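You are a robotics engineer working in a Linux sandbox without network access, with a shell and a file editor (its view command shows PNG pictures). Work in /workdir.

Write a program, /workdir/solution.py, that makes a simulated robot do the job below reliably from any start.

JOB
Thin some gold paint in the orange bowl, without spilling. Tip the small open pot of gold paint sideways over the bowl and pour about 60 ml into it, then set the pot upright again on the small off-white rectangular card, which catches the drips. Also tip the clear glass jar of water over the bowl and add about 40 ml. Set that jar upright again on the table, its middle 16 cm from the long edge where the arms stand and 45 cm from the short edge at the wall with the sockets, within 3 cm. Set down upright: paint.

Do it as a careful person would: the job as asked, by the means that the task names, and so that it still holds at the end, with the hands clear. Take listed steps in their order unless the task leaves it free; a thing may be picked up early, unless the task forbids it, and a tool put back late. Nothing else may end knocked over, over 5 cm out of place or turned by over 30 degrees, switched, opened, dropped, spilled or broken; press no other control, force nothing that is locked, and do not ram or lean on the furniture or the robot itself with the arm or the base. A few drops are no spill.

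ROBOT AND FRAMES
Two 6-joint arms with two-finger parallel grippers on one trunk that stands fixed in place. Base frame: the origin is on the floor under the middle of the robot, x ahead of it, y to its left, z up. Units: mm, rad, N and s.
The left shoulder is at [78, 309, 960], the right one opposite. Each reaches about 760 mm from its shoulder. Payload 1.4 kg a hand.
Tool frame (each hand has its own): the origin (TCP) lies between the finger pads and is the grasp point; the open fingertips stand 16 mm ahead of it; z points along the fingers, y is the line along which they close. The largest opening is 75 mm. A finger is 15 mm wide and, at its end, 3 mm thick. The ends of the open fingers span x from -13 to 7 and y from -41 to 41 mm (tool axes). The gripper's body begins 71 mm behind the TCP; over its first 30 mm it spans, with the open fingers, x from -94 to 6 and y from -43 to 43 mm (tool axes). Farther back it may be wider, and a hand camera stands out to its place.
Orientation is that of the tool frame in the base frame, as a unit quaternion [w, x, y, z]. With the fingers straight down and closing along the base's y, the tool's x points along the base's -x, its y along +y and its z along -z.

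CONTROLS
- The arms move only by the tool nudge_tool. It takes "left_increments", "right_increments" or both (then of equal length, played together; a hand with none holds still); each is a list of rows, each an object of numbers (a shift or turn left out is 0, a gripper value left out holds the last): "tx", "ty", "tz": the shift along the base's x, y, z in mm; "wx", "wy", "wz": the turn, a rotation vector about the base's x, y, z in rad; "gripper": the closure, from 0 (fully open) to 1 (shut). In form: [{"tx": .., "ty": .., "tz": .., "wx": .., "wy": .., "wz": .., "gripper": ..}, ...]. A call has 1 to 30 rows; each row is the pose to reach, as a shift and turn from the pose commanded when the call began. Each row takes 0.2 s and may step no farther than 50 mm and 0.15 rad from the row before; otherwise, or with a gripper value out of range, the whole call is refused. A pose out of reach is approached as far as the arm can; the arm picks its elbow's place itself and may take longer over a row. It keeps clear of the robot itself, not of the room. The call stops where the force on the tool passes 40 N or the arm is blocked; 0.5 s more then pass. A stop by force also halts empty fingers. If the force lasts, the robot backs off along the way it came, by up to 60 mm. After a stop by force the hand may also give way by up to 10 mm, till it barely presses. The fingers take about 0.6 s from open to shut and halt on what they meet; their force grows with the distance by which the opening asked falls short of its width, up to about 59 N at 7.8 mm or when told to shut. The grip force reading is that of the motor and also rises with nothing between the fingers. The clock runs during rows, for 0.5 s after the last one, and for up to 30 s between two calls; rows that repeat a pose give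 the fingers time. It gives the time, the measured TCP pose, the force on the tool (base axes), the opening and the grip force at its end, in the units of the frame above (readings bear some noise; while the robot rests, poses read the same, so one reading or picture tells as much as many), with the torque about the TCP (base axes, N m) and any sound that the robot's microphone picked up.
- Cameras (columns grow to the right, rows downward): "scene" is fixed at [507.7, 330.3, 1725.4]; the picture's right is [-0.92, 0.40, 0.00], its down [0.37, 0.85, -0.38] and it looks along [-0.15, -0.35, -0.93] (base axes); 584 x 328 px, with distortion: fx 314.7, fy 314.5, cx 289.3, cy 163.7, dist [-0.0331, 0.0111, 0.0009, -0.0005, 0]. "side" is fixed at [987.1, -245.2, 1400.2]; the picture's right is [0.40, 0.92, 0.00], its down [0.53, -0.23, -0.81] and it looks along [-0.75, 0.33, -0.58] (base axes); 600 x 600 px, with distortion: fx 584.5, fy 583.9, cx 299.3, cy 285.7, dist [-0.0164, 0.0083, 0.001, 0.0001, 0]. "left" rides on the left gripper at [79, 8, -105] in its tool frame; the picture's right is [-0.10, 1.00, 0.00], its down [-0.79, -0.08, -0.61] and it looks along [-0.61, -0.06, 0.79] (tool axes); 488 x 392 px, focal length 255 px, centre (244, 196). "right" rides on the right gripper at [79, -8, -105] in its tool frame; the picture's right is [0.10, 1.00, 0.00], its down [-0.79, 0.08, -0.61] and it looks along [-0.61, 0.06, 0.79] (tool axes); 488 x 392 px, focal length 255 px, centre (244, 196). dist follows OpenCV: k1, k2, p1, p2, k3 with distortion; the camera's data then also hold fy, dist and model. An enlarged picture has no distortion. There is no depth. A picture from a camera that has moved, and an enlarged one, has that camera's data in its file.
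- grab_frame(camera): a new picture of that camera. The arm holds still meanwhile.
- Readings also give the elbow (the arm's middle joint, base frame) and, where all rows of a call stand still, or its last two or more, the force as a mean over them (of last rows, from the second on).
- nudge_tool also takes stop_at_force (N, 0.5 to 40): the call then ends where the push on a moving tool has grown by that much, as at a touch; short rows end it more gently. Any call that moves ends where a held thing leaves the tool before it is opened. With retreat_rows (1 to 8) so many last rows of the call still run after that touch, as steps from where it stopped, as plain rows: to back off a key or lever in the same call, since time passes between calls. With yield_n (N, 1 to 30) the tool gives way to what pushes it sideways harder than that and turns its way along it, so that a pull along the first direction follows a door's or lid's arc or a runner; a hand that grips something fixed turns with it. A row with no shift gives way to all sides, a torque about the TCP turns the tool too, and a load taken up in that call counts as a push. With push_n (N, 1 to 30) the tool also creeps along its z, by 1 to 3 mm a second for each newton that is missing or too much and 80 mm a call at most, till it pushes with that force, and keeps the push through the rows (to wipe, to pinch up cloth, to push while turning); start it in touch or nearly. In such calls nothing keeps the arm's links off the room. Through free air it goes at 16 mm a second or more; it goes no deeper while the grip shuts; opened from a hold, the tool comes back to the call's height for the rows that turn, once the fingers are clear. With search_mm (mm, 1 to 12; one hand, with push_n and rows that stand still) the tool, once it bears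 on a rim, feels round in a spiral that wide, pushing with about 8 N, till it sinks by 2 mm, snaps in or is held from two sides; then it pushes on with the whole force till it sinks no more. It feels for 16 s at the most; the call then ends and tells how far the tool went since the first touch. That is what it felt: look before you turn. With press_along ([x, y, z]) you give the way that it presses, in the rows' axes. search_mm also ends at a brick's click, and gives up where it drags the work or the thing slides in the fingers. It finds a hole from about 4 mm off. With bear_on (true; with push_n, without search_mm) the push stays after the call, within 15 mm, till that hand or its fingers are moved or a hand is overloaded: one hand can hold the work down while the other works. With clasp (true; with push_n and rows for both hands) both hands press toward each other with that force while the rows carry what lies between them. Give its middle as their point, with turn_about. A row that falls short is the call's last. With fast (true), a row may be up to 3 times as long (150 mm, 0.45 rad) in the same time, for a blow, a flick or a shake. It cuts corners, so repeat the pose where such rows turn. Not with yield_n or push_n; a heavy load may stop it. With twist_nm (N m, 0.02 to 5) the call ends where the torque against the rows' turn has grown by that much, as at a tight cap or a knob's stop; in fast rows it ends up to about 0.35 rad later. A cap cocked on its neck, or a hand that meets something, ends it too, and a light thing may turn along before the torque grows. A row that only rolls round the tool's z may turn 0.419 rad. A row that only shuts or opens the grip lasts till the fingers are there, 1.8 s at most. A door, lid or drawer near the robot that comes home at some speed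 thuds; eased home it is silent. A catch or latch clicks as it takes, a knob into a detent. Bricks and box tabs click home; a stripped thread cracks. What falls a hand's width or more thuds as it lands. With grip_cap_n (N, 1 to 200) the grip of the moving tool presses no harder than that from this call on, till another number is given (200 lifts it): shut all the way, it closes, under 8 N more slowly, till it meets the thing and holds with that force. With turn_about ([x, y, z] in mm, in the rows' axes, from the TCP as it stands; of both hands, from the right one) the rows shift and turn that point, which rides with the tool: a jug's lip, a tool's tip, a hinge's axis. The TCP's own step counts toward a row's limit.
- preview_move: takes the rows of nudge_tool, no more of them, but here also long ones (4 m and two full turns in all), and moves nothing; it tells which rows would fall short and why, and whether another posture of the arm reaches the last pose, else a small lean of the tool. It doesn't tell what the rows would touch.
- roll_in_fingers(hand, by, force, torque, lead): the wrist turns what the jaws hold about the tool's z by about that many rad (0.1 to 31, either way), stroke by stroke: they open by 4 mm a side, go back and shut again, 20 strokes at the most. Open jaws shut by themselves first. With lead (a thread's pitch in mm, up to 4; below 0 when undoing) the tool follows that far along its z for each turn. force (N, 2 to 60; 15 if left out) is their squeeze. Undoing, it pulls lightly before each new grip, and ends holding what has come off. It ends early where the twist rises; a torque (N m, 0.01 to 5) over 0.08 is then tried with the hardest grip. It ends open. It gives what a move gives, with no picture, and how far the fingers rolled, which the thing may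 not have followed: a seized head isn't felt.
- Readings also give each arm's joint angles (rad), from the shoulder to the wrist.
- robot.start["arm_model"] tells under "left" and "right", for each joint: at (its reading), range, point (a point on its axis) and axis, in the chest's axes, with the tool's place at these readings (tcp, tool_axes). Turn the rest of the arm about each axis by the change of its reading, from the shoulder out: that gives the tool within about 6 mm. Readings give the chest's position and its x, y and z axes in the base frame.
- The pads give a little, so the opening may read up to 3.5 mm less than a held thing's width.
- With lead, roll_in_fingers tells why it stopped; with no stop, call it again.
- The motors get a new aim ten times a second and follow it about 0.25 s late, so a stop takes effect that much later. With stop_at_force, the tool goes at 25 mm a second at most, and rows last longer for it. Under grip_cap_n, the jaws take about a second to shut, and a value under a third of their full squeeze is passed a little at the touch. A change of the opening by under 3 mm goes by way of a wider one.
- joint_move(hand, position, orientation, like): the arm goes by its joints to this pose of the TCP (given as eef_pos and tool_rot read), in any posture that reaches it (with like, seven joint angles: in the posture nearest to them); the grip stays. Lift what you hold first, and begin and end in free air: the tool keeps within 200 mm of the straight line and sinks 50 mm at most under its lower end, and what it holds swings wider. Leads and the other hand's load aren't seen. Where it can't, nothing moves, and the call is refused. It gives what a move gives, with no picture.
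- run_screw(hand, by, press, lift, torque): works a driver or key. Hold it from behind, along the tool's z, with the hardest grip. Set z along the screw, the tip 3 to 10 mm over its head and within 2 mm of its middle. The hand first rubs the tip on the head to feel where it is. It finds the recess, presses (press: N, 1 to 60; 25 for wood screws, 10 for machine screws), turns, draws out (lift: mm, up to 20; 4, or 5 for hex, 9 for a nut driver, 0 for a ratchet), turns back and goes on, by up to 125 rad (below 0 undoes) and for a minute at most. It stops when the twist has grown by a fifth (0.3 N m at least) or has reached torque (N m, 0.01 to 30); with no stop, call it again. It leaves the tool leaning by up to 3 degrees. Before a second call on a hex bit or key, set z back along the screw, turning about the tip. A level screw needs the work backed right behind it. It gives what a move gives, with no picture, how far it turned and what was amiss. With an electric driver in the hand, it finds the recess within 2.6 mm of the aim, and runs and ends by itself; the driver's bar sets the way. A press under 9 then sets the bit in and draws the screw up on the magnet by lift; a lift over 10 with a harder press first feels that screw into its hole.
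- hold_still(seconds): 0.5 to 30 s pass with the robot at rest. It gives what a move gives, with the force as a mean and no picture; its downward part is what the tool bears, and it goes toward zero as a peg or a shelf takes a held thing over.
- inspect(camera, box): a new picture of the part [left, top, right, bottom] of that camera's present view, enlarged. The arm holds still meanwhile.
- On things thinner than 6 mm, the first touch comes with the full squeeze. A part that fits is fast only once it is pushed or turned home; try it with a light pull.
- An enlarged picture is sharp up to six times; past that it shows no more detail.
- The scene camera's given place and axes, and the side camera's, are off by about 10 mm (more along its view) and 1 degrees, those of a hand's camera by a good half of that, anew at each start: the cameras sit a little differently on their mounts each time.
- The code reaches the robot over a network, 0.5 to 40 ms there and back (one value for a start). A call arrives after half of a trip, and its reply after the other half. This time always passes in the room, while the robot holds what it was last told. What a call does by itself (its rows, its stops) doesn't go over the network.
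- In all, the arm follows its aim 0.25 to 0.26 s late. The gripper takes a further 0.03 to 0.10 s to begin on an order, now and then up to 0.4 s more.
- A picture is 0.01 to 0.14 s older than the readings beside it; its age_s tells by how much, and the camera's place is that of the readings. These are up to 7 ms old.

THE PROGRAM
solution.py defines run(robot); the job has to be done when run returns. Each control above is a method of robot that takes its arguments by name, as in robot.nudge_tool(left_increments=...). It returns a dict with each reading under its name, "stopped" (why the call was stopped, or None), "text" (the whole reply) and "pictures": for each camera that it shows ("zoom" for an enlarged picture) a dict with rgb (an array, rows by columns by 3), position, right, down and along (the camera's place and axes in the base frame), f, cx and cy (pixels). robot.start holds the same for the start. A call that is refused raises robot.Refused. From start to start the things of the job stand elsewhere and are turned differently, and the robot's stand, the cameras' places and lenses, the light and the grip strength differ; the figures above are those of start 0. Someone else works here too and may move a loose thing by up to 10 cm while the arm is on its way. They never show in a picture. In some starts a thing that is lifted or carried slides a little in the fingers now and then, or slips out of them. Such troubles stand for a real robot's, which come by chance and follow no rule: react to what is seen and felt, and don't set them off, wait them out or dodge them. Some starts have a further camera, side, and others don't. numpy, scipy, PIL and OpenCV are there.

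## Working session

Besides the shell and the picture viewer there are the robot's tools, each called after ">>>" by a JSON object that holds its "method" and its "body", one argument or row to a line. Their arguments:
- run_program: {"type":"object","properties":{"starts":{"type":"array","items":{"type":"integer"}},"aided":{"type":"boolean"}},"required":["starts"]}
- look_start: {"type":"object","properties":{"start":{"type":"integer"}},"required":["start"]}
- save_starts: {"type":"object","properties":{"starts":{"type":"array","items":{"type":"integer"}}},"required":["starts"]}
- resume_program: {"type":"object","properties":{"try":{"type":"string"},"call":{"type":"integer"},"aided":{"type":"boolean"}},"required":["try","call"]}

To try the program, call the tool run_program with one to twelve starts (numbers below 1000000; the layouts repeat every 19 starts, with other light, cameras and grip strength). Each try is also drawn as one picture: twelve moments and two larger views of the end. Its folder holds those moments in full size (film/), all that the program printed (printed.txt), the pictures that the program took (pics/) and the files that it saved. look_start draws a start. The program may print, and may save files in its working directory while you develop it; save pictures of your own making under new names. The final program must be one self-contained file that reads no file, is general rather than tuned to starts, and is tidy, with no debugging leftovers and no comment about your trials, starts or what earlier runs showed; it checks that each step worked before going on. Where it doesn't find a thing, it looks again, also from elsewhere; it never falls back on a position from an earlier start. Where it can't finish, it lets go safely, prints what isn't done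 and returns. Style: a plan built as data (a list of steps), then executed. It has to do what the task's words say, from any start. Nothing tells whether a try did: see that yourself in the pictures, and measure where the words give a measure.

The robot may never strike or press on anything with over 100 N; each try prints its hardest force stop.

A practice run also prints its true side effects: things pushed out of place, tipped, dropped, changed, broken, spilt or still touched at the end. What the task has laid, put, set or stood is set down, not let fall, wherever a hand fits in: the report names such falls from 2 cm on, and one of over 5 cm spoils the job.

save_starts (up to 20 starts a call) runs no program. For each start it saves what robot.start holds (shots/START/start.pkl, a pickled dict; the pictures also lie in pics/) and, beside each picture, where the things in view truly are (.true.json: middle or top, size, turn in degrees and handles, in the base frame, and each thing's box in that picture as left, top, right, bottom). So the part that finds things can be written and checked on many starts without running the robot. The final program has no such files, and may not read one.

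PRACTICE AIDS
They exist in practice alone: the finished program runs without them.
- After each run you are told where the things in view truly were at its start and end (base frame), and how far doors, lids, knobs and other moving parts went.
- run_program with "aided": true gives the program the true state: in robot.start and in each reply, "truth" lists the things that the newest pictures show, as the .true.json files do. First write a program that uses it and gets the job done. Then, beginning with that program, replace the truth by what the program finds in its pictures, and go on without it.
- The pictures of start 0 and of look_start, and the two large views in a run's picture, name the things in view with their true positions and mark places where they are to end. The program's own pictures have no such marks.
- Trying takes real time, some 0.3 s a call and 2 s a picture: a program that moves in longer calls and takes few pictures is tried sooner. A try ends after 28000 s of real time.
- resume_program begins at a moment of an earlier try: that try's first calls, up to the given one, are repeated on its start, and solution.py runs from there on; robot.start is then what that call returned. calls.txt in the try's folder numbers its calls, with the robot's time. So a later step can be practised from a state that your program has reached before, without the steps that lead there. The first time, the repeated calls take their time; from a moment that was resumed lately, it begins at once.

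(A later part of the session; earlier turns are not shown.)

```bash
cd /workdir/dev; cat p5_job.py
```

```text
# ---------------------------------------------------------------- the job

class Pouring(NamedTuple):
    """How a vessel is poured: its lip's radius and lead past the bowl's middle, and the tilt that gives the amount."""
    side: str
    vessel: Thing
    amount: float
    weights: tuple
    lip: float
    lead: float
    tilt: float
    ml_per_tilt: float
    rate: float
    hold: float


PAINT = Pouring("left", POT, 60, (3.2, 2.5), lip=21, lead=12, tilt=81.2 * DEG, ml_per_tilt=2.6 / DEG, rate=8 * DEG, hold=5)
WATER = Pouring("right", JAR, 40, (3.0, 2.6), lip=32, lead=18, tilt=69.1 * DEG, ml_per_tilt=4.5 / DEG, rate=16 * DEG, hold=2)
JAR_SPOT = {"front": 160.0, "wall": 450.0}
LOOK_TILT, BRINK_TILT = 45 * DEG, 52 * DEG
SHORTFALL, TOP_UP_LEAD = 7.0, 27.0


class Job:
    """The steps of the job. Each checks its work and raises Trouble if it has not worked."""

    def __init__(self, robot):
        self.robot = robot
        self.calibration = Calibration()
        self.arms = {side: Arm(robot, side, self.calibration) for side in ("left", "right")}
        self.room = Room()
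        self.table = None
        self.lean = np.zeros(6)
        self.doubted = {}
        self.taken_from = {}
        self.level_before = {}
        self.reached = {}

    # looking

    def travel(self, arm, goal):
        arm.follow(self.room.route(arm, goal))

    def park(self, arm):
        azimuth = {"left": 50, "right": -35}[arm.side] * DEG
        if arm.load is None:
            goal = Pose(at_height(arm.foot + 265 * heading(azimuth), 270), hand_axes(azimuth, 15 * DEG))
        else:
            goal = arm.holding(standing(arm.foot + 380 * heading(azimuth / 3), azimuth / 3, 150))
        if np.linalg.norm(goal.p - arm.pose.p) > 30:
            self.travel(arm, goal)

    def scene(self):
        """A sharp top view from the scene camera, with the arms out of the way."""
        for arm in self.arms.values():
            self.park(arm)
        whole = View(self.robot.grab_frame(camera="scene")["pictures"]["scene"])
        corners = [np.array([i, j]) * 0.324 * whole.size for i in range(3) for j in range(3)]
        boxes = [np.r_[corner, corner + 0.352 * whole.size].astype(int).tolist() for corner in corners]
        top = top_view(whole, [View(self.robot.inspect(camera="scene", box=box)["pictures"]["zoom"]) for box in boxes])
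        return top.placed(top.pose.moved(self.lean))

    def look_down(self, arm, place):
        self.travel(arm, self.room.overlook(arm, place))
        return arm.look(self.table)

    def note(self, view, things):
        """Enter those of the things that the view shows anywhere on the table."""
        for thing in things:
            found = search(view, thing, self.room.spots())
            if found is not None:
                self.room.places[thing] = found

    def hunt(self, thing):
        """Look for a thing that is not where it was: from above, then along the table with the free hands."""
        held = [arm.load.thing for arm in self.arms.values() if arm.load is not None]
        top = self.scene()
        self.room.places.pop(thing, None)
        self.note(top, [other for other in THINGS if other not in held])
        front = self.room.front
        along = np.cross(UP, front.inward)
        for arm in self.arms.values():
            for aside in (-200, 0, 200):
                if thing not in self.room.places and arm.load is None:
                    reach = (arm.foot - front.point) @ along + aside
                    self.note(self.look_down(arm, front.point + 130 * front.inward + reach * along), [thing])
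            self.park(arm)
        if thing not in self.room.places:
            raise Trouble(f"the {thing.name} is nowhere to be seen")

    def spot(self, view, thing):
        """The thing's pose in the view, at its known place or within a push from there, or None."""
        before = self.room.places[thing]
        near = fit(view, thing.parts, before, on_table(thing), 21)
        if near.score > thing.proof and apart(near.pose.p, before.p) < 14:
            return near.pose
        return search(view, thing, self.room.spots(before.p, 140))

    def glimpse(self, view, thing):
        """The thing's pose in a low view, or None if it seems to have been moved. Each place is doubted only once."""
        before = self.room.places[thing]
        near = fit(view, thing.parts, before, on_table(thing), 21)
        if near.score > 0.85 * thing.proof and apart(near.pose.p, before.p) < 14:
            return near.pose
        if thing in self.doubted and apart(self.doubted[thing].p, before.p) < 6:
            return before
        self.doubted[thing] = before
        return None

    def locate(self, arm, thing):
        """Hold the empty hand over the thing and fix its place. Gives the view."""
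        for _ in range(4):
            if thing not in self.room.places:
                self.hunt(thing)
            place = self.room.places[thing].p
            view = self.look_down(arm, place)
            found = self.spot(view, thing)
            if found is None:
                self.hunt(thing)
                continue
            self.room.places[thing] = found
            if apart(found.p, place) < 45:
                return view
        raise Trouble(f"the {thing.name} does not stay where it is seen")

    def check_hold(self, arm):
        """Make sure of the held vessel and of how it sits. Gives the view past it."""
        view = arm.look(self.table)
        if not arm.grips(arm.load.thing):
            raise Trouble(f"the {arm.load.thing.name} has slipped in the fingers")
        arm.look_at_load()
        return arm.past_load(view)

    # handling

    def tip(self, arm, pouring, stance, start, end, rate, weight=None, rise=0.0):
        count = max(2, int(np.ceil(abs(end - start) / rate / arm.ROW_TIME)))
        rows = zip(start + (end - start) * eased(count), np.linspace(0, rise, count + 1)[1:])
        arm.follow([self.room.tipped(arm, pouring, stance, tilt).shifted(lift * UP) for tilt, lift in rows], weight)

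    def check_bowl(self, view):
        """Bring the bowl's place up to date. It must not have been moved."""
        found = self.spot(view, BOWL) or self.glimpse(view, BOWL)
        before = self.room.places.pop(BOWL)
        if found is not None:
            self.room.places[BOWL] = found
        if found is None or apart(found.p, before.p) > 14:
            raise Trouble("the bowl seems to have been moved")

    def gauge(self, arm):
        """The millilitres in the bowl, seen past the held vessel."""
        if BOWL not in self.room.places:
            self.hunt(BOWL)
        self.travel(arm, self.room.beside_bowl(arm))
        view = self.check_hold(arm)
        self.check_bowl(view)
        return content(view, self.room.places[BOWL])

    def aim_at_bowl(self, arm, pouring):
        """Hold the vessel over the bowl, tipped as far as it stays dry. Gives the stance."""
        stance = self.room.stance(arm, pouring)
        self.travel(arm, self.room.tipped(arm, pouring, stance, 0))
        arm.make_up_lag(0.5)
        self.tip(arm, pouring, stance, 0, LOOK_TILT, 18 * DEG)
        self.check_bowl(self.check_hold(arm))
        return stance

    def let_flow(self, arm, pouring):
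        """Tip over the bowl in one go, so that the stream leaves the lip cleanly, and back. Gives the hand's last pose."""
        stance = self.aim_at_bowl(arm, pouring)
        arm.make_up_lag(0.7)
        self.tip(arm, pouring, stance, LOOK_TILT, BRINK_TILT, 8 * DEG)
        asked = pouring.tilt + np.clip(BRINK_TILT - arm.held.tilt, -3 * DEG, 3 * DEG)
        self.tip(arm, pouring, stance, BRINK_TILT, asked, pouring.rate, pouring.weights[1])
        arm.wait(pouring.hold)
        farthest, self.reached[pouring.vessel] = arm.pose, arm.held.tilt
        self.tip(arm, pouring, stance, asked, LOOK_TILT, 23 * DEG, rise=25)
        arm.wait(2)
        self.hold_upright(arm)
        arm.wait(3)
        return farthest

    def hold_upright(self, arm):
        arm.go(arm.holding(standing(arm.held.apply(GRASP.p), bearing(arm.held.R[:, 0]), CARRY_HEIGHT)), speed=60)

    def lower(self, arm, place, azimuth, floor):
        """Stand the held vessel on the place and take the hand away."""
        for height, lag_share in ((12, 0.3), (0, 0.6)):
            arm.make_up_lag(lag_share)
            arm.go(arm.holding(standing(place, azimuth, floor + height)), speed=25)
        self.release(arm)

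    def release(self, arm):
        arm.bear(0.0)
        if arm.load is not None:
            self.room.places[arm.load.thing] = standing(arm.held.p, 0)
        arm.load = None
        arm.grip(0.0)
        arm.trim *= 0
        arm.go(backed(arm.pose, 75), speed=40)

    def jar_spot(self):
        edges = (self.room.front, JAR_SPOT["front"]), (self.room.wall, JAR_SPOT["wall"])
        return at_height(sum((edge.point @ edge.inward + distance * self.calibration.scale) * edge.inward
                             for edge, distance in edges), 0)

    # steps

    def survey(self):
        top = self.scene()
        lean = TableMap(top).lean([arm.first_view for arm in self.arms.values()])
        self.lean = self.lean + lean
        top = top.placed(top.pose.moved(lean))
        self.table = TableMap(top)
        turns = np.arange(-12, 12.1, 0.5) * DEG
        self.room.front = table_edge(top, at_height((380, -100), 0), heading(0), 190, 900, turns)
        if self.room.front is None:
            raise Trouble("the table's long edge is not to be seen")
        self.note(top, THINGS)

    def find_wall(self):
        arm, front = self.arms["right"], self.room.front
        inward = np.cross(UP, front.inward)
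        arm.look(self.table)
        seen = []
        for azimuth, back in ((-65, 90), (-50, 110), (-75, 50), (-40, 70)):
            beside = front.point + ((arm.foot - front.point) @ inward - back) * inward
            self.travel(arm, Pose(at_height(beside + 80 * front.inward, 235), hand_axes(azimuth * DEG, 25 * DEG)))
            edge = table_edge(arm.look(self.table), beside + 110 * front.inward - 300 * inward, inward, 220, 190, [0])
            if edge is not None:
                for other in seen:
                    if abs((edge.point - other.point) @ inward) < 18:
                        self.room.wall = Edge((edge.point + other.point) / 2, inward)
                        return self.park(arm)
                seen.append(edge)
        raise Trouble("the table's short edge is not to be seen")

    def find_bowl(self, side):
        self.locate(self.arms[side], BOWL)

    def pick_up(self, pouring):
        arm, vessel = self.arms[pouring.side], pouring.vessel
        if arm.load is not None:
            return
        self.locate(arm, vessel)
        place = self.room.places[vessel].p
        azimuth = self.room.grasp_azimuth(arm, vessel, place, GRASP)
        across = np.cross(UP, heading(azimuth))
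        self.travel(arm, backed(standing(place, azimuth, 15) @ GRASP, 75))
        for distance, lag_share in ((50, 0.0), (28, 0.7), (0, 0.7)):
            found = self.glimpse(arm.look(self.table), vessel)
            if found is None:
                raise Trouble(f"the {vessel.name} seems to have been moved")
            place = place + 0.7 * np.clip((found.p - place) @ across, -4, 4) * across
            arm.make_up_lag(lag_share)
            arm.go(backed(standing(place, azimuth) @ GRASP, distance), speed=35)
        arm.grip(1.0)
        if not arm.grips(vessel):
            raise Trouble(f"the fingers have not closed on the {vessel.name}")
        local = arm.pose.inverse() @ standing(place, azimuth)
        arm.load = Load(vessel, local.shifted([0, -local.apply(GRASP.p)[1], 0]))
        self.taken_from.setdefault(vessel, self.room.places.pop(vessel).p)
        self.check_hold(arm)
        arm.trim *= 0
        arm.bear(pouring.weights[vessel in self.reached])
        arm.go(arm.holding(standing(place, azimuth, CARRY_HEIGHT)), speed=60)
        self.check_hold(arm)

    def next_pour(self, pouring, poured):
        """The pour that is still due, or None. A top-up goes by the mean of what the level and the tilt so far tell."""
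        if pouring.vessel not in self.reached:
            return pouring
        reached = self.reached[pouring.vessel]
        missing = (min(pouring.amount - poured, pouring.amount / 2) + (pouring.tilt - reached) * pouring.ml_per_tilt) / 2
        if missing > SHORTFALL:
            return pouring._replace(tilt=reached + missing / pouring.ml_per_tilt, lead=TOP_UP_LEAD)
        return None

    def pour(self, pouring):
        self.pick_up(pouring)
        arm, vessel = self.arms[pouring.side], pouring.vessel
        level = self.gauge(arm)
        poured = level - self.level_before.setdefault(vessel, level)
        for _ in range(3):
            due = self.next_pour(pouring, poured)
            if due is None:
                break
            farthest = self.let_flow(arm, due)
            poured = self.gauge(arm) - self.level_before[vessel]
            self.reached[vessel] = (farthest @ arm.load.pose).tilt
        print(f"The bowl's level shows about {poured:.0f} ml from the {vessel.name}.")
        if poured < pouring.amount / 3:
            raise Trouble("too little has reached the bowl")

    def set_down(self, pouring, support):
        self.pick_up(pouring)
        arm, vessel = self.arms[pouring.side], pouring.vessel
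        floor = 0 if support is None else support.height
        for _ in range(4):
            if support is not None and support not in self.room.places:
                self.hunt(support)
            place = self.jar_spot() if support is None else self.room.places[support].p
            azimuth = self.room.grasp_azimuth(arm, vessel, place, arm.load.pose.inverse())
            arm.trim *= 0
            if support is None:
                break
            self.travel(arm, arm.holding(standing(place - 65 * heading(azimuth), azimuth, CARRY_HEIGHT)))
            if self.glimpse(self.check_hold(arm), support) is not None:
                break
            self.hunt(support)
        else:
            raise Trouble(f"the {support.name} does not stay where it is seen")
        self.travel(arm, arm.holding(standing(place, azimuth, floor + 30)))
        self.check_hold(arm)
        self.lower(arm, place, azimuth, floor)
        view = self.locate(arm, vessel)
        if support is not None:
            self.room.places[support] = self.spot(view, support) or self.room.places[support]
            place = self.room.places[support].p
        if apart(self.room.places[vessel].p, place) > 14:
            raise Trouble(f"the {vessel.name} does not stand on its place")

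    def rest(self, side):
        self.park(self.arms[side])

    # when a step has not worked

    def put_back(self, arm):
        place = self.taken_from[arm.load.thing]
        azimuth = self.room.grasp_azimuth(arm, arm.load.thing, place, arm.load.pose.inverse())
        self.travel(arm, arm.holding(standing(place, azimuth, 30)))
        self.lower(arm, place, azimuth, 0)

    def recover(self):
        """Hold a vessel upright, or put it back if the hold is poor; open a low, empty hand and draw it back."""
        for arm in self.arms.values():
            arm.wait(0.5)
            arm.trim *= 0
            if arm.load is not None and arm.read("finger_gap") > 25:
                self.hold_upright(arm)
                if not arm.grips(arm.load.thing):
                    self.put_back(arm)
            elif arm.load is not None or arm.pose.p[2] < TABLE_Z + 90:
                self.release(arm)

    def let_go(self):
        """Stand held vessels back where they were taken from, and take the hands away."""
        for arm in self.arms.values():
            if arm.load is not None:
                self.put_back(arm)
            self.park(arm)


PLAN = [
    ("look over the table", Job.survey),
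    ("find the table's short edge", Job.find_wall),
    ("find the bowl for the paint", Job.find_bowl, "left"),
    ("pick up the paint pot", Job.pick_up, PAINT),
    ("pour 60 ml of paint into the bowl", Job.pour, PAINT),
    ("set the paint pot on the card", Job.set_down, PAINT, CARD),
    ("take the left hand away", Job.rest, "left"),
    ("find the bowl for the water", Job.find_bowl, "right"),
    ("pick up the water jar", Job.pick_up, WATER),
    ("pour 40 ml of water into the bowl", Job.pour, WATER),
    ("set the water jar on its spot", Job.set_down, WATER, None),
    ("take the right hand away", Job.rest, "right"),
]
ATTEMPTS = 6


def attempt(job, name, step, *arguments):
    """Run a step. Tells whether it has worked."""
    try:
        step(job, *arguments)
        return True
    except (Trouble, job.robot.Refused) as trouble:
        print(f"Trouble in the step '{name}': {trouble}.")
        return False


def run(robot):
    job = Job(robot)
    for index, step in enumerate(PLAN):
        for _ in range(ATTEMPTS):
            if attempt(job, *step):
                break
            attempt(job, "recover", Job.recover)
        else:
            attempt(job, "let go", Job.let_go)
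            print("Not done: " + "; ".join(name for name, *_ in PLAN[index:]) + ".")
            return
    print("Done.")
```

```bash
cd /workdir/dev; for f in d_log.py x_content.py x_under.py x_moved.py lg.py ed.py t_hoop10.py t_hoop11.py t_wl2.py slides.py; do echo "=== $f"; cat $f; done; ls ../runs | tail -15
```

```text
=== d_log.py


# ======== development logging (not part of the final program)
import pickle, time, traceback, sys
np.set_printoptions(precision=1,suppress=True,linewidth=200)
LOG=[]; MOVES=[]; OUT=open('log.txt','w'); T0=time.time(); CUR={}
def say(*a): print('%4d %5.1f'%(time.time()-T0,CUR.get('t',0)),*a,file=OUT,flush=True)
def keep(tag,view,a=None,**k):
    LOG.append(dict(tag=tag,t=CUR.get('t'),view=dict(vars(view),pose=tuple(view.pose),free=np.packbits(view.free)),tool=None if a is None else tuple(a.pose),
        side=None if a is None else a.side,load=None if a is None or a.load is None else (a.load.thing.name,tuple(a.load.pose)),gap=None if a is None else a.read('finger_gap'),
        places={t.name:tuple(p) for t,p in CUR['job'].room.places.items()},truth=CUR.get('truth'),**k))
_print=print
def print(*a,**k):
    _print(*a,**k)
    if 'file' not in k: say('PRINT',*a)
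class Spy:
    def __init__(s,r): s._r=r; s.start=r.start; s.Refused=r.Refused
    def __getattr__(s,n):
        f=getattr(s._r,n)
        def g(**k):
            r=f(**k); CUR['t']=r.get('time_s',CUR.get('t',0)); CUR['truth']=r.get('truth')
            if r.get('stopped'): say('STOPPED',n,r['stopped'],repr(r['text'][-400:]))
            if 'heard' in r['text'] or 'sound' in r['text']: say('SOUND',[l for l in r['text'].split('\n') if 'heard' in l or 'sound' in l])
            return r
        return g
def wrap(cls,name,after=None,before=None):
    f=getattr(cls,name)
    def g(self,*a,**k):
        if before: before(self,*a,**k)
        r=f(self,*a,**k)
        if after: after(self,r,*a,**k)
        return r
    setattr(cls,name,g)
def caller():
    return '>'.join(f.name for f in traceback.extract_stack() if hasattr(Job,f.name))
def after_look(a,v,table):
    keep(caller(),v,a,n=a.placed_views); tr=[(t['centre'],t['tilt']) for t in (CUR.get('truth') or []) if a.load is not None and t['name']=={POT:'poster paint jar',JAR:'rinsing jar'}[a.load.thing]]
    ves='' if a.load is None else a.pose@a.load.pose
    say('look',len(LOG)-1,caller(),a.placed_views,a.knows_fingertips,'gap',a.read('finger_gap'),*([] if a.load is None else ['ves',ves.apply(a.load.thing.height/2*UP),round(np.arccos(min(1,ves.R[2,2]))/DEG,1),tr]))
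def after_follow(a,r,path,weight=None):
    MOVES.append(dict(side=a.side,path=np.array(path),trim=a.trim.copy(),weight=a.weight,got=a.joints,sag=a.chain.sag(a.joints,1.0),force=a.read('force'),held=a.load is not None,who=caller()))
    e=a.chain.forward(a.target).offset_to(a.chain.forward(a.joints)); R=a.chain.forward(a.target).R
    say('  move',a.side[0],len(path),a.pose.p.round(),'err',e[:3],'lat %.1f'%(e[:3]@R[:,1]),e[3:]/DEG,'F',a.read('force'),a.read('finger_gap'))
wrap(Arm,'look',after_look); wrap(Arm,'follow_joints',after_follow)
wrap(Arm,'grip',lambda a,r,c:say('  grip',c,a.read('finger_gap'),a.read('grasp_force'),a.pose.p))
wrap(Job,'scene',lambda j,r:keep('top',r))
wrap(Job,'hunt',None,lambda j,t:say('HUNT',t.name))
wrap(Job,'note',lambda j,r,v,t:say('note',{t.name:p.p[:2] for t,p in j.room.places.items()}))
_fit=fit
def fit(view,parts,pose,freedoms,reach):
    r=_fit(view,parts,pose,freedoms,reach); who=caller()
    if 'note' not in who: say('  fit',who.split('>')[-1],[t.name for t in THINGS if t.parts==parts],reach,r.pose.p-pose.p,round(float(r.score),2))
    return r
wrap(Job,'let_flow',lambda j,r,a,p:say('  POURED',p.vessel.name,'asked %.1f got %.1f'%(p.tilt/DEG,j.reached[p.vessel]/DEG)))
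_slide=slide
def slide(view,hoop,held,pads):
    r=_slide(view,hoop,held,pads); d=held.inverse()@r; a=[a for a in CUR['job'].arms.values() if a.load][0]
    keep('rim',view,a,mount=tuple(a.mount)); say('  SLIDE drop %.1f turn %.1f'%(-(d.apply(pads)-pads)[2],-rotation_vector(d.R)[1]/DEG),'tilt %.1f'%((a.pose@r).tilt/DEG),'z %.1f'%(a.pose@r).apply(a.load.thing.height/2*UP)[2]); return r
wrap(Job,'recover',None,lambda j:say('RECOVER'))
wrap(Room,'grasp_azimuth',lambda r,az,a,v,p,g:say('  azimuth',round(az/DEG),'radial',round(bearing(p-a.foot)/DEG)))
wrap(Room,'stance',lambda r,s,a,*k:say('  stance',np.array(s)/DEG,'radial',round(bearing(r.places[BOWL].p-a.foot)/DEG)))
_init=Job.__init__
def init(self,robot): CUR['job']=self; _init(self,robot)
Job.__init__=init
_run=run
def run(robot):
    try: _run(Spy(robot))
    except BaseException: say(traceback.format_exc()); print(traceback.format_exc()[-300:])
    finally:
        j=CUR['job']; say('END',None if j.room.wall is None else j.jar_spot(),'scale %.3f'%j.calibration.scale,j.lean/DEG,{t.name:p.p[:2] for t,p in j.room.places.items()})
        pickle.dump(LOG,open('log.pkl','wb')); pickle.dump(MOVES,open('moves.pkl','wb'))
=== x_content.py
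_content=content
def content(view,bowl):
    r=_content(view,bowl); say('  CONTENT %.1f'%r); return r
=== x_under.py
_next=Job.next_pour
def next_pour(self,pouring,poured):
    r=_next(self,pouring,poured)
    if r is pouring:
        short=np.random.default_rng().choice([11,16,22]); say('PRINT forcing short by',short)
        return pouring._replace(tilt=pouring.tilt-short/pouring.ml_per_tilt)
    return r
Job.next_pour=next_pour
=== x_moved.py
SHIFTED=set()
def shove(j,thing):
    if thing not in SHIFTED:
        SHIFTED.add(thing); rng=np.random.default_rng()
        for _ in range(200):
            d=rng.uniform(25,100)*heading(rng.uniform(0,6.28)); p=j.room.places[thing].p+d
            if all(apart(p,q.p)>t.radius+thing.radius+25 for t,q in j.room.places.items() if t is not thing) and 50<(p-j.room.front.point)@j.room.front.inward<230: break
        j.room.places[thing]=j.room.places[thing].shifted(d); say('PRINT shoved belief of',thing.name,d)
wrap(Job,'locate',lambda j,r,a,t:shove(j,t))
wrap(Job,'pour',lambda j,r,p:shove(j,CARD))
=== lg.py
import pickle, numpy as np, cv2
from core import *
def mkview(d):
    v=View.__new__(View); v.__dict__.update(d); v.pose=Pose(*d['pose'])
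    if v.free is None: v.free=np.ones(v.rgb.shape[:2],bool)
    elif v.free.ndim==1: v.free=np.unpackbits(v.free)[:v.rgb.shape[0]*v.rgb.shape[1]].reshape(v.rgb.shape[:2])>0
    return v
def load(run):
    L=pickle.load(open(f'/workdir/runs/{run}/log.pkl','rb'))
    for l in L:
        if 'view' in l: l['view']=mkview(l['view'])
        if l.get('tool') is not None: l['tool']=Pose(*l['tool'])
    return L
def dots(im,uv,col=(255,0,0),r=12):
    for u,v in np.asarray(uv).reshape(-1,2):
        if abs(u)<5000 and abs(v)<5000: cv2.circle(im,(int(round(u*16)),int(round(v*16))),r,col,-1,cv2.LINE_AA,4)
def sheet(items,cols,w,out='/workdir/m.png'):
    ims=[]
    for t,im in items:
        im=cv2.resize(im,(w,int(im.shape[0]*w/im.shape[1])),interpolation=cv2.INTER_AREA if w<im.shape[1] else cv2.INTER_CUBIC)
        if im.ndim==2: im=np.repeat(im[...,None],3,-1)
        cv2.putText(im,str(t),(3,14),0,0.5,(255,0,255),1,cv2.LINE_AA); ims.append(im)
    rows=[]
    for i in range(0,len(ims),cols):
        r=ims[i:i+cols]; H=max(a.shape[0] for a in r); R=np.zeros((H,w*cols,3),np.uint8)
        for j,a in enumerate(r): R[:a.shape[0],j*w:(j+1)*w]=a
        rows.append(R)
    cv2.imwrite(out,np.vstack(rows)[...,::-1])
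=== ed.py
def sub(f,pairs):
    s=open(f).read()
    for a,b in pairs:
        assert s.count(a)==1,(f,a,s.count(a)); s=s.replace(a,b)
    open(f,'w').write(s)
=== t_hoop10.py
from lg import *
import sys,glob,time,inspect,core
src=inspect.getsource(slide).replace("    return held @","    S=scores - 0.005 * np.hypot(drops, turns).clip(0, 20); far=abs(drops-drops[best])>6; INFO[:]=drops[best],turns[best],scores[best],S[best]-S[far].max(),drops[far][S[far].argmax()]\n    return held @")
INFO=[]; exec(src)
for f in sorted(glob.glob('../runs/01[78]_*')):
    run=f.split('/')[-1]; L=load(run); line=''; mm={}
    for i,l in enumerate(L):
        if l['tag']=='rim':
            th=JAR if l['load'][0]==JAR.name else POT; n=th.name[0]
            first=L[i-1]['tag'].endswith('pick_up>check_hold') and not L[i-2]['tag']=='rim'
            if first: held=Pose(*l['load'][1])
            t=time.process_time(); held=slide(l['view'],th.hoop,held,held.inverse().p); t=time.process_time()-t
            mm[n]=min(mm.get(n,9),INFO[3])
            if abs(INFO[0])>2.2 or abs(INFO[1])>1.2 or INFO[3]<0.1: line+=' %s%d(%.1f %.1f s%.2f m%.2f@%.0f)'%(n,i,*INFO)
    print(run[4:],{k:round(v,2) for k,v in mm.items()},line)
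print(t)
=== t_hoop11.py
from lg import *
import sys,glob,time
drops, turns = np.mgrid[-3:40:0.2, -2:13:0.5].reshape(2, -1)
def slide2(view, hoop, held, pads, cf, k):
    axes = Rotation.from_rotvec(np.outer(turns * DEG, [0, -1, 0])).as_matrix()
    shifts = pads - axes @ pads - drops[:, None] * UP
    around = unit_circle(44)
    core = hoop.radius * around + hoop.height * UP
    aside = np.cross(np.cross(UP, around), core - held.inverse().apply(view.pose.p))
    aside *= hoop.tube / np.linalg.norm(aside, axis=1, keepdims=True)
    gy,gx = np.gradient(blur(np.log(view.rgb + 12.0), 1.0), axis=(0,1))
    steps = np.maximum(np.linalg.norm(gy,axis=-1)-k*np.linalg.norm(gx,axis=-1),0)
    busy = blur(np.linalg.norm(gx,axis=-1),4)
    E = [steps/(steps+hoop.contrast*cf), (lambda s:s/(s+hoop.contrast*cf+k*4*busy))(np.linalg.norm(gy,axis=-1))]
    m=abs(around[:,0])>0.3
    P=[view.project(held.apply(edge[m] @ axes.transpose(0, 2, 1) + shifts[:, None])) for edge in (core - aside, core + aside)]
    out=[]
    for e in E:
        e=e.astype(np.float32)
        out.append(np.sqrt(sample(e,P[0])*sample(e,P[1])).mean(1)- 0.004 * np.hypot(drops, turns))
    return out
M={}
PAR=[(1,0),(1,0.5),(1,1.0),(0.6,1.0)]
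for f in sorted(glob.glob('../runs/01[78]_*')):
    run=f.split('/')[-1]; L=load(run)
    for i,l in enumerate(L):
        if l['tag']=='rim':
            th=JAR if l['load'][0]==JAR.name else POT; n=th.name[0]
            first=L[i-1]['tag'].endswith('pick_up>check_hold') and not L[i-2]['tag']=='rim'
            if first: held=Pose(*l['load'][1])
            if run.endswith('46') and i>42: continue
            new=slide(l['view'],th.hoop,held,held.inverse().p) if (run[9:],i) not in (('62',40),('43',51)) else held
            d=held.inverse()@new; pads=held.inverse().p; d0,t0=-(d.apply(pads)-pads)[2],-rotation_vector(d.R)[1]/DEG
            near=(abs(turns-t0)<1.1)&(abs(drops-d0)<1.1); mid=(abs(turns-t0)>2.1)|(abs(drops-d0)>2.5); far=abs(drops-d0)>6
            for p in PAR:
                for j,S in enumerate(slide2(l['view'],th.hoop,held,pads,*p)):
                    M.setdefault((n,p,j),[]).append((S[near].max()-S[mid].max(),S[near].max()-S[far].max(),S[near].max()))
            held=new
for k,v in sorted(M.items()): v=np.array(v); print(k,np.percentile(v[:,0],[0,2,10,50]).round(2),np.percentile(v[:,1],[0,2,10,50]).round(2),v[:,2].mean().round(2))
=== t_wl2.py
from lg import *
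D=pickle.load(open('wl.pkl','rb'))
H=np.arange(18,48,0.25)
def water(view,held,r,c,w,d):
    around=unit_circle(72); around=around[abs(around@heading(bearing(view.pose.p-held.p)))>0.5]
    sh=blur(np.log(view.rgb+12.0),0.6)
    px=view.project(held.apply(H[:,None]*UP)[:,None]+r*around)
    out=np.sign(around@(held.p-view.pose.p))[:,None]*[0,d]
    ins,outs=sample(sh,px-out),sample(sh,px+out)
    step=np.linalg.norm(ins-outs,axis=-1); mess=np.linalg.norm(ins-np.median(ins,1,keepdims=True),axis=-1)
    return (step/(step+w*mess+c)).mean(1)
for P in [(32.5,0.03,1,1.5),(32.5,0.03,2,1.5),(32.5,0.03,4,1.5),(32.5,0.1,2,1.5),(32.5,0.03,2,1.0),(32.5,0.03,2,2.0),(33,0.03,2,1.5),(32,0.03,2,1.5)]:
    o=[]
    for t,v,h in D:
        s=water(mkview(v),Pose(*h),*P); k=s.argmax(); o.append((H[k],s[k]-s[abs(H-H[k])>2].max()))
    o=np.array(o); print(P,' '.join('%.1f'%x for x in o[:,0]),np.sort(o[:,1])[[0,1,2,12]].round(2))
print([t for t,*_ in D])
=== slides.py
import glob,re,sys
for f in sorted(glob.glob(f'../runs/{sys.argv[1]}_*/log.txt')):
    out=[]
    for l in open(f):
        m=re.search(r'look (\d+) (\S+) .*gap (\S+) ves \[(.*?)\] (\S+) \[\(\[(.*?)\], (\d+)\)',l)
        if m:
            z=float(m[4].split()[2]); zt=float(m[6].split(',')[2]); d=int(m[7])-float(m[5])
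            if abs(d)>1.3 or z-zt>2.5: out.append(f"{'J' if float(m[3])>64 else 'P'}{m[1]}:{m[2].split('>')[-2][:6]}({d:+.0f}°,{zt-z:+.0f})")
    print(f.split('/')[2],' '.join(out))
016_start47
016_start83
016_start96
017_start41
017_start43
017_start49
017_start54
017_start62
017_start72
018_start42
018_start44
018_start46
018_start48
018_start52
018_start53
```

```bash
cd /workdir/dev; cat t_wl.py; python3 t_wl2.py | head -3; grep -E "SLIDE|POURED|CONTENT|stance|PRINT|HUNT|STOPPED" ../runs/018_start44/log.txt | cut -c1-200
```

```text
from lg import *
import sys,glob
H=np.arange(15,50,0.25)
def water(view,held,r,c):
    eye=view.pose.p; out=[]
    steps = np.linalg.norm(np.gradient(blur(np.log(view.rgb + 12.0), 0.7), axis=0), axis=-1)
    for off,span in ((0,60),(180,50)):
        around=np.array([heading(bearing(eye-held.p)+t) for t in (off+np.linspace(-span,span,41))*DEG])
        v=sample(steps,view.project(held.apply(H[:,None]*UP)[:,None]+r*around)); out.append((v/(v+c)).mean(1))
    return out
items=[]; D=[]
for f in sorted(glob.glob('../runs/01[78]_*')):
    run=f.split('/')[-1]; L=load(run); n=0
    if run.endswith('46'): continue
    for i,l in enumerate(L):
        if l['side']=='right' and l['load'] and l['tag'].endswith('gauge>check_hold') and n<4:
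            n+=1; r=L[i+1]; h0=Pose(*r['load'][1]); h=slide(r['view'],JAR.hoop,h0,h0.inverse().p); held=l['tool']@h
            D.append((f'{run[2:3]}{run[9:]} {i}',dict(vars(l['view']),pose=tuple(l['view'].pose)),tuple(held)))
            v=l['view']; a,b=water(v,held,32.5,0.1); s=a+b; k=s.argmax()
            print(D[-1][0],'near %.1f far %.1f both %.2f m %.2f'%(H[a.argmax()],H[b.argmax()],H[k],s[k]-s[abs(H-H[k])>2].max()))
            c=v.project(held.apply(32*UP)).astype(int); im=cv2.resize(v.rgb[c[1]-50:c[1]+50,c[0]-85:c[0]+85],None,fx=3,fy=3,interpolation=cv2.INTER_CUBIC)
            dots(im,(v.project(held.apply(H[k]*UP)+32.5*unit_circle(24))-(c-(85,50))+0.5)*3-0.5,(255,0,0),24); items.append((D[-1][0],im))
pickle.dump(D,open('wl.pkl','wb'))
sheet(items,5,330)
(32.5, 0.03, 1, 1.5) 41.8 30.0 40.8 27.8 25.5 41.8 29.2 41.0 29.5 41.8 28.8 41.5 28.2 42.0 36.0 29.0 41.5 33.2 29.2 25.8 40.8 36.0 29.0 40.8 34.5 28.5 [0.04 0.06 0.06 0.12]
(32.5, 0.03, 2, 1.5) 41.8 30.0 40.8 28.0 25.5 41.8 29.2 41.0 29.5 41.8 28.8 41.5 28.2 42.0 36.0 29.5 41.5 33.2 29.0 26.2 41.5 36.0 29.0 41.0 34.5 28.5 [0.05 0.05 0.05 0.14]
(32.5, 0.03, 4, 1.5) 41.8 30.0 40.8 28.0 25.5 41.8 29.2 41.2 29.8 41.8 28.8 41.5 28.2 41.8 36.0 29.5 41.5 33.2 29.0 26.2 41.5 36.0 29.0 41.0 34.5 28.5 [0.03 0.04 0.04 0.13]
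 248  82.6   SLIDE drop 0.8 turn 0.5 tilt 0.5 z 792.3
 260  88.0   SLIDE drop -0.0 turn 0.0 tilt 1.1 z 863.9
 269  91.3   SLIDE drop -0.0 turn 0.0 tilt 0.3 z 873.1
 269  91.3   CONTENT 0.0
 269  91.3 PRINT forcing short by 22
 271  91.3   stance [-5.5 45. ] radial -41
 291  99.4   SLIDE drop -0.0 turn 0.0 tilt 43.5 z 876.3
 391 123.5   POURED paint pot asked 72.7 got 72.3
 404 126.2   SLIDE drop 0.2 turn 0.0 tilt 1.0 z 875.1
 405 126.2   CONTENT 40.8
 406 126.2   stance [-5.5 45. ] radial -41
 427 134.8   SLIDE drop -0.0 turn 0.0 tilt 44.1 z 880.8
 549 160.1   POURED paint pot asked 80.4 got 80.3
 568 162.8   SLIDE drop -0.0 turn 0.0 tilt 1.3 z 876.6
 568 162.8   CONTENT 62.3
 568 162.8 PRINT The bowl's level shows about 62 ml from the paint pot.
 595 171.1   SLIDE drop -0.2 turn 0.0 tilt 0.7 z 879.4
 616 176.7   SLIDE drop -0.0 turn 0.0 tilt 0.3 z 827.4
 752 228.8   SLIDE drop -0.0 turn 0.0 tilt 0.0 z 795.2
 772 234.2   SLIDE drop -0.0 turn 0.0 tilt 1.1 z 868.9
 789 239.0   SLIDE drop -0.0 turn 0.0 tilt 0.4 z 875.1
 789 239.0   CONTENT 54.0
 789 239.0 PRINT forcing short by 16
 789 239.0   stance [ 15.6 -45. ] radial 28
 827 247.2   SLIDE drop -0.0 turn 0.0 tilt 43.1 z 882.0
 969 265.6   POURED water jar asked 65.5 got 65.4
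 982 267.6   SLIDE drop -0.0 turn 0.0 tilt 2.3 z 865.0
 982 267.6   CONTENT 73.7
 982 267.6   stance [ 16. -45.] radial 28
1012 275.7   SLIDE drop -0.2 turn 0.0 tilt 43.6 z 879.4
1110 295.0   POURED water jar asked 69.5 got 68.9
1122 297.2   SLIDE drop -0.0 turn 0.0 tilt 2.1 z 866.9
1122 297.2   CONTENT 0.0
1122 297.2   stance [ 16.2 -45. ] radial 28
1153 305.5   SLIDE drop -0.0 turn 0.0 tilt 43.7 z 878.4
1269 325.1   POURED water jar asked 71.2 got 70.9
1281 327.4   SLIDE drop -0.0 turn 0.0 tilt 1.9 z 867.6
1282 327.4   CONTENT 0.0
1282 327.4 PRINT The bowl's level shows about -54 ml from the water jar.
1282 327.4 PRINT Trouble in the step 'pour 40 ml of water into the bowl': too little has reached the bowl.
1303 334.9   SLIDE drop -0.0 turn 0.0 tilt 0.3 z 879.9
1303 334.9   CONTENT 0.0
1303 334.9 PRINT The bowl's level shows about -54 ml from the water jar.
1303 334.9 PRINT Trouble in the step 'pour 40 ml of water into the bowl': too little has reached the bowl.
1325 342.4   SLIDE drop -0.0 turn 0.0 tilt 0.1 z 879.2
1325 342.4   CONTENT 0.0
1325 342.4 PRINT The bowl's level shows about -54 ml from the water jar.
1325 342.4 PRINT Trouble in the step 'pour 40 ml of water into the bowl': too little has reached the bowl.
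1345 350.1   SLIDE drop -0.0 turn 0.0 tilt 0.1 z 878.5
1345 350.1   CONTENT 0.0
1345 350.1 PRINT The bowl's level shows about -54 ml from the water jar.
1345 350.1 PRINT Trouble in the step 'pour 40 ml of water into the bowl': too little has reached the bowl.
1365 357.6   SLIDE drop -0.0 turn 0.0 tilt 0.5 z 878.6
1365 357.6   CONTENT 0.0
1365 357.6 PRINT The bowl's level shows about -54 ml from the water jar.
1365 357.6 PRINT Trouble in the step 'pour 40 ml of water into the bowl': too little has reached the bowl.
1385 365.0   SLIDE drop -0.0 turn 0.0 tilt 0.3 z 879.4
1385 365.0   CONTENT 0.0
1385 365.0 PRINT The bowl's level shows about -54 ml from the water jar.
1385 365.0 PRINT Trouble in the step 'pour 40 ml of water into the bowl': too little has reached the bowl.
1433 392.0 PRINT Not done: pour 40 ml of water into the bowl; set the water jar on its spot; take the right hand away.
```

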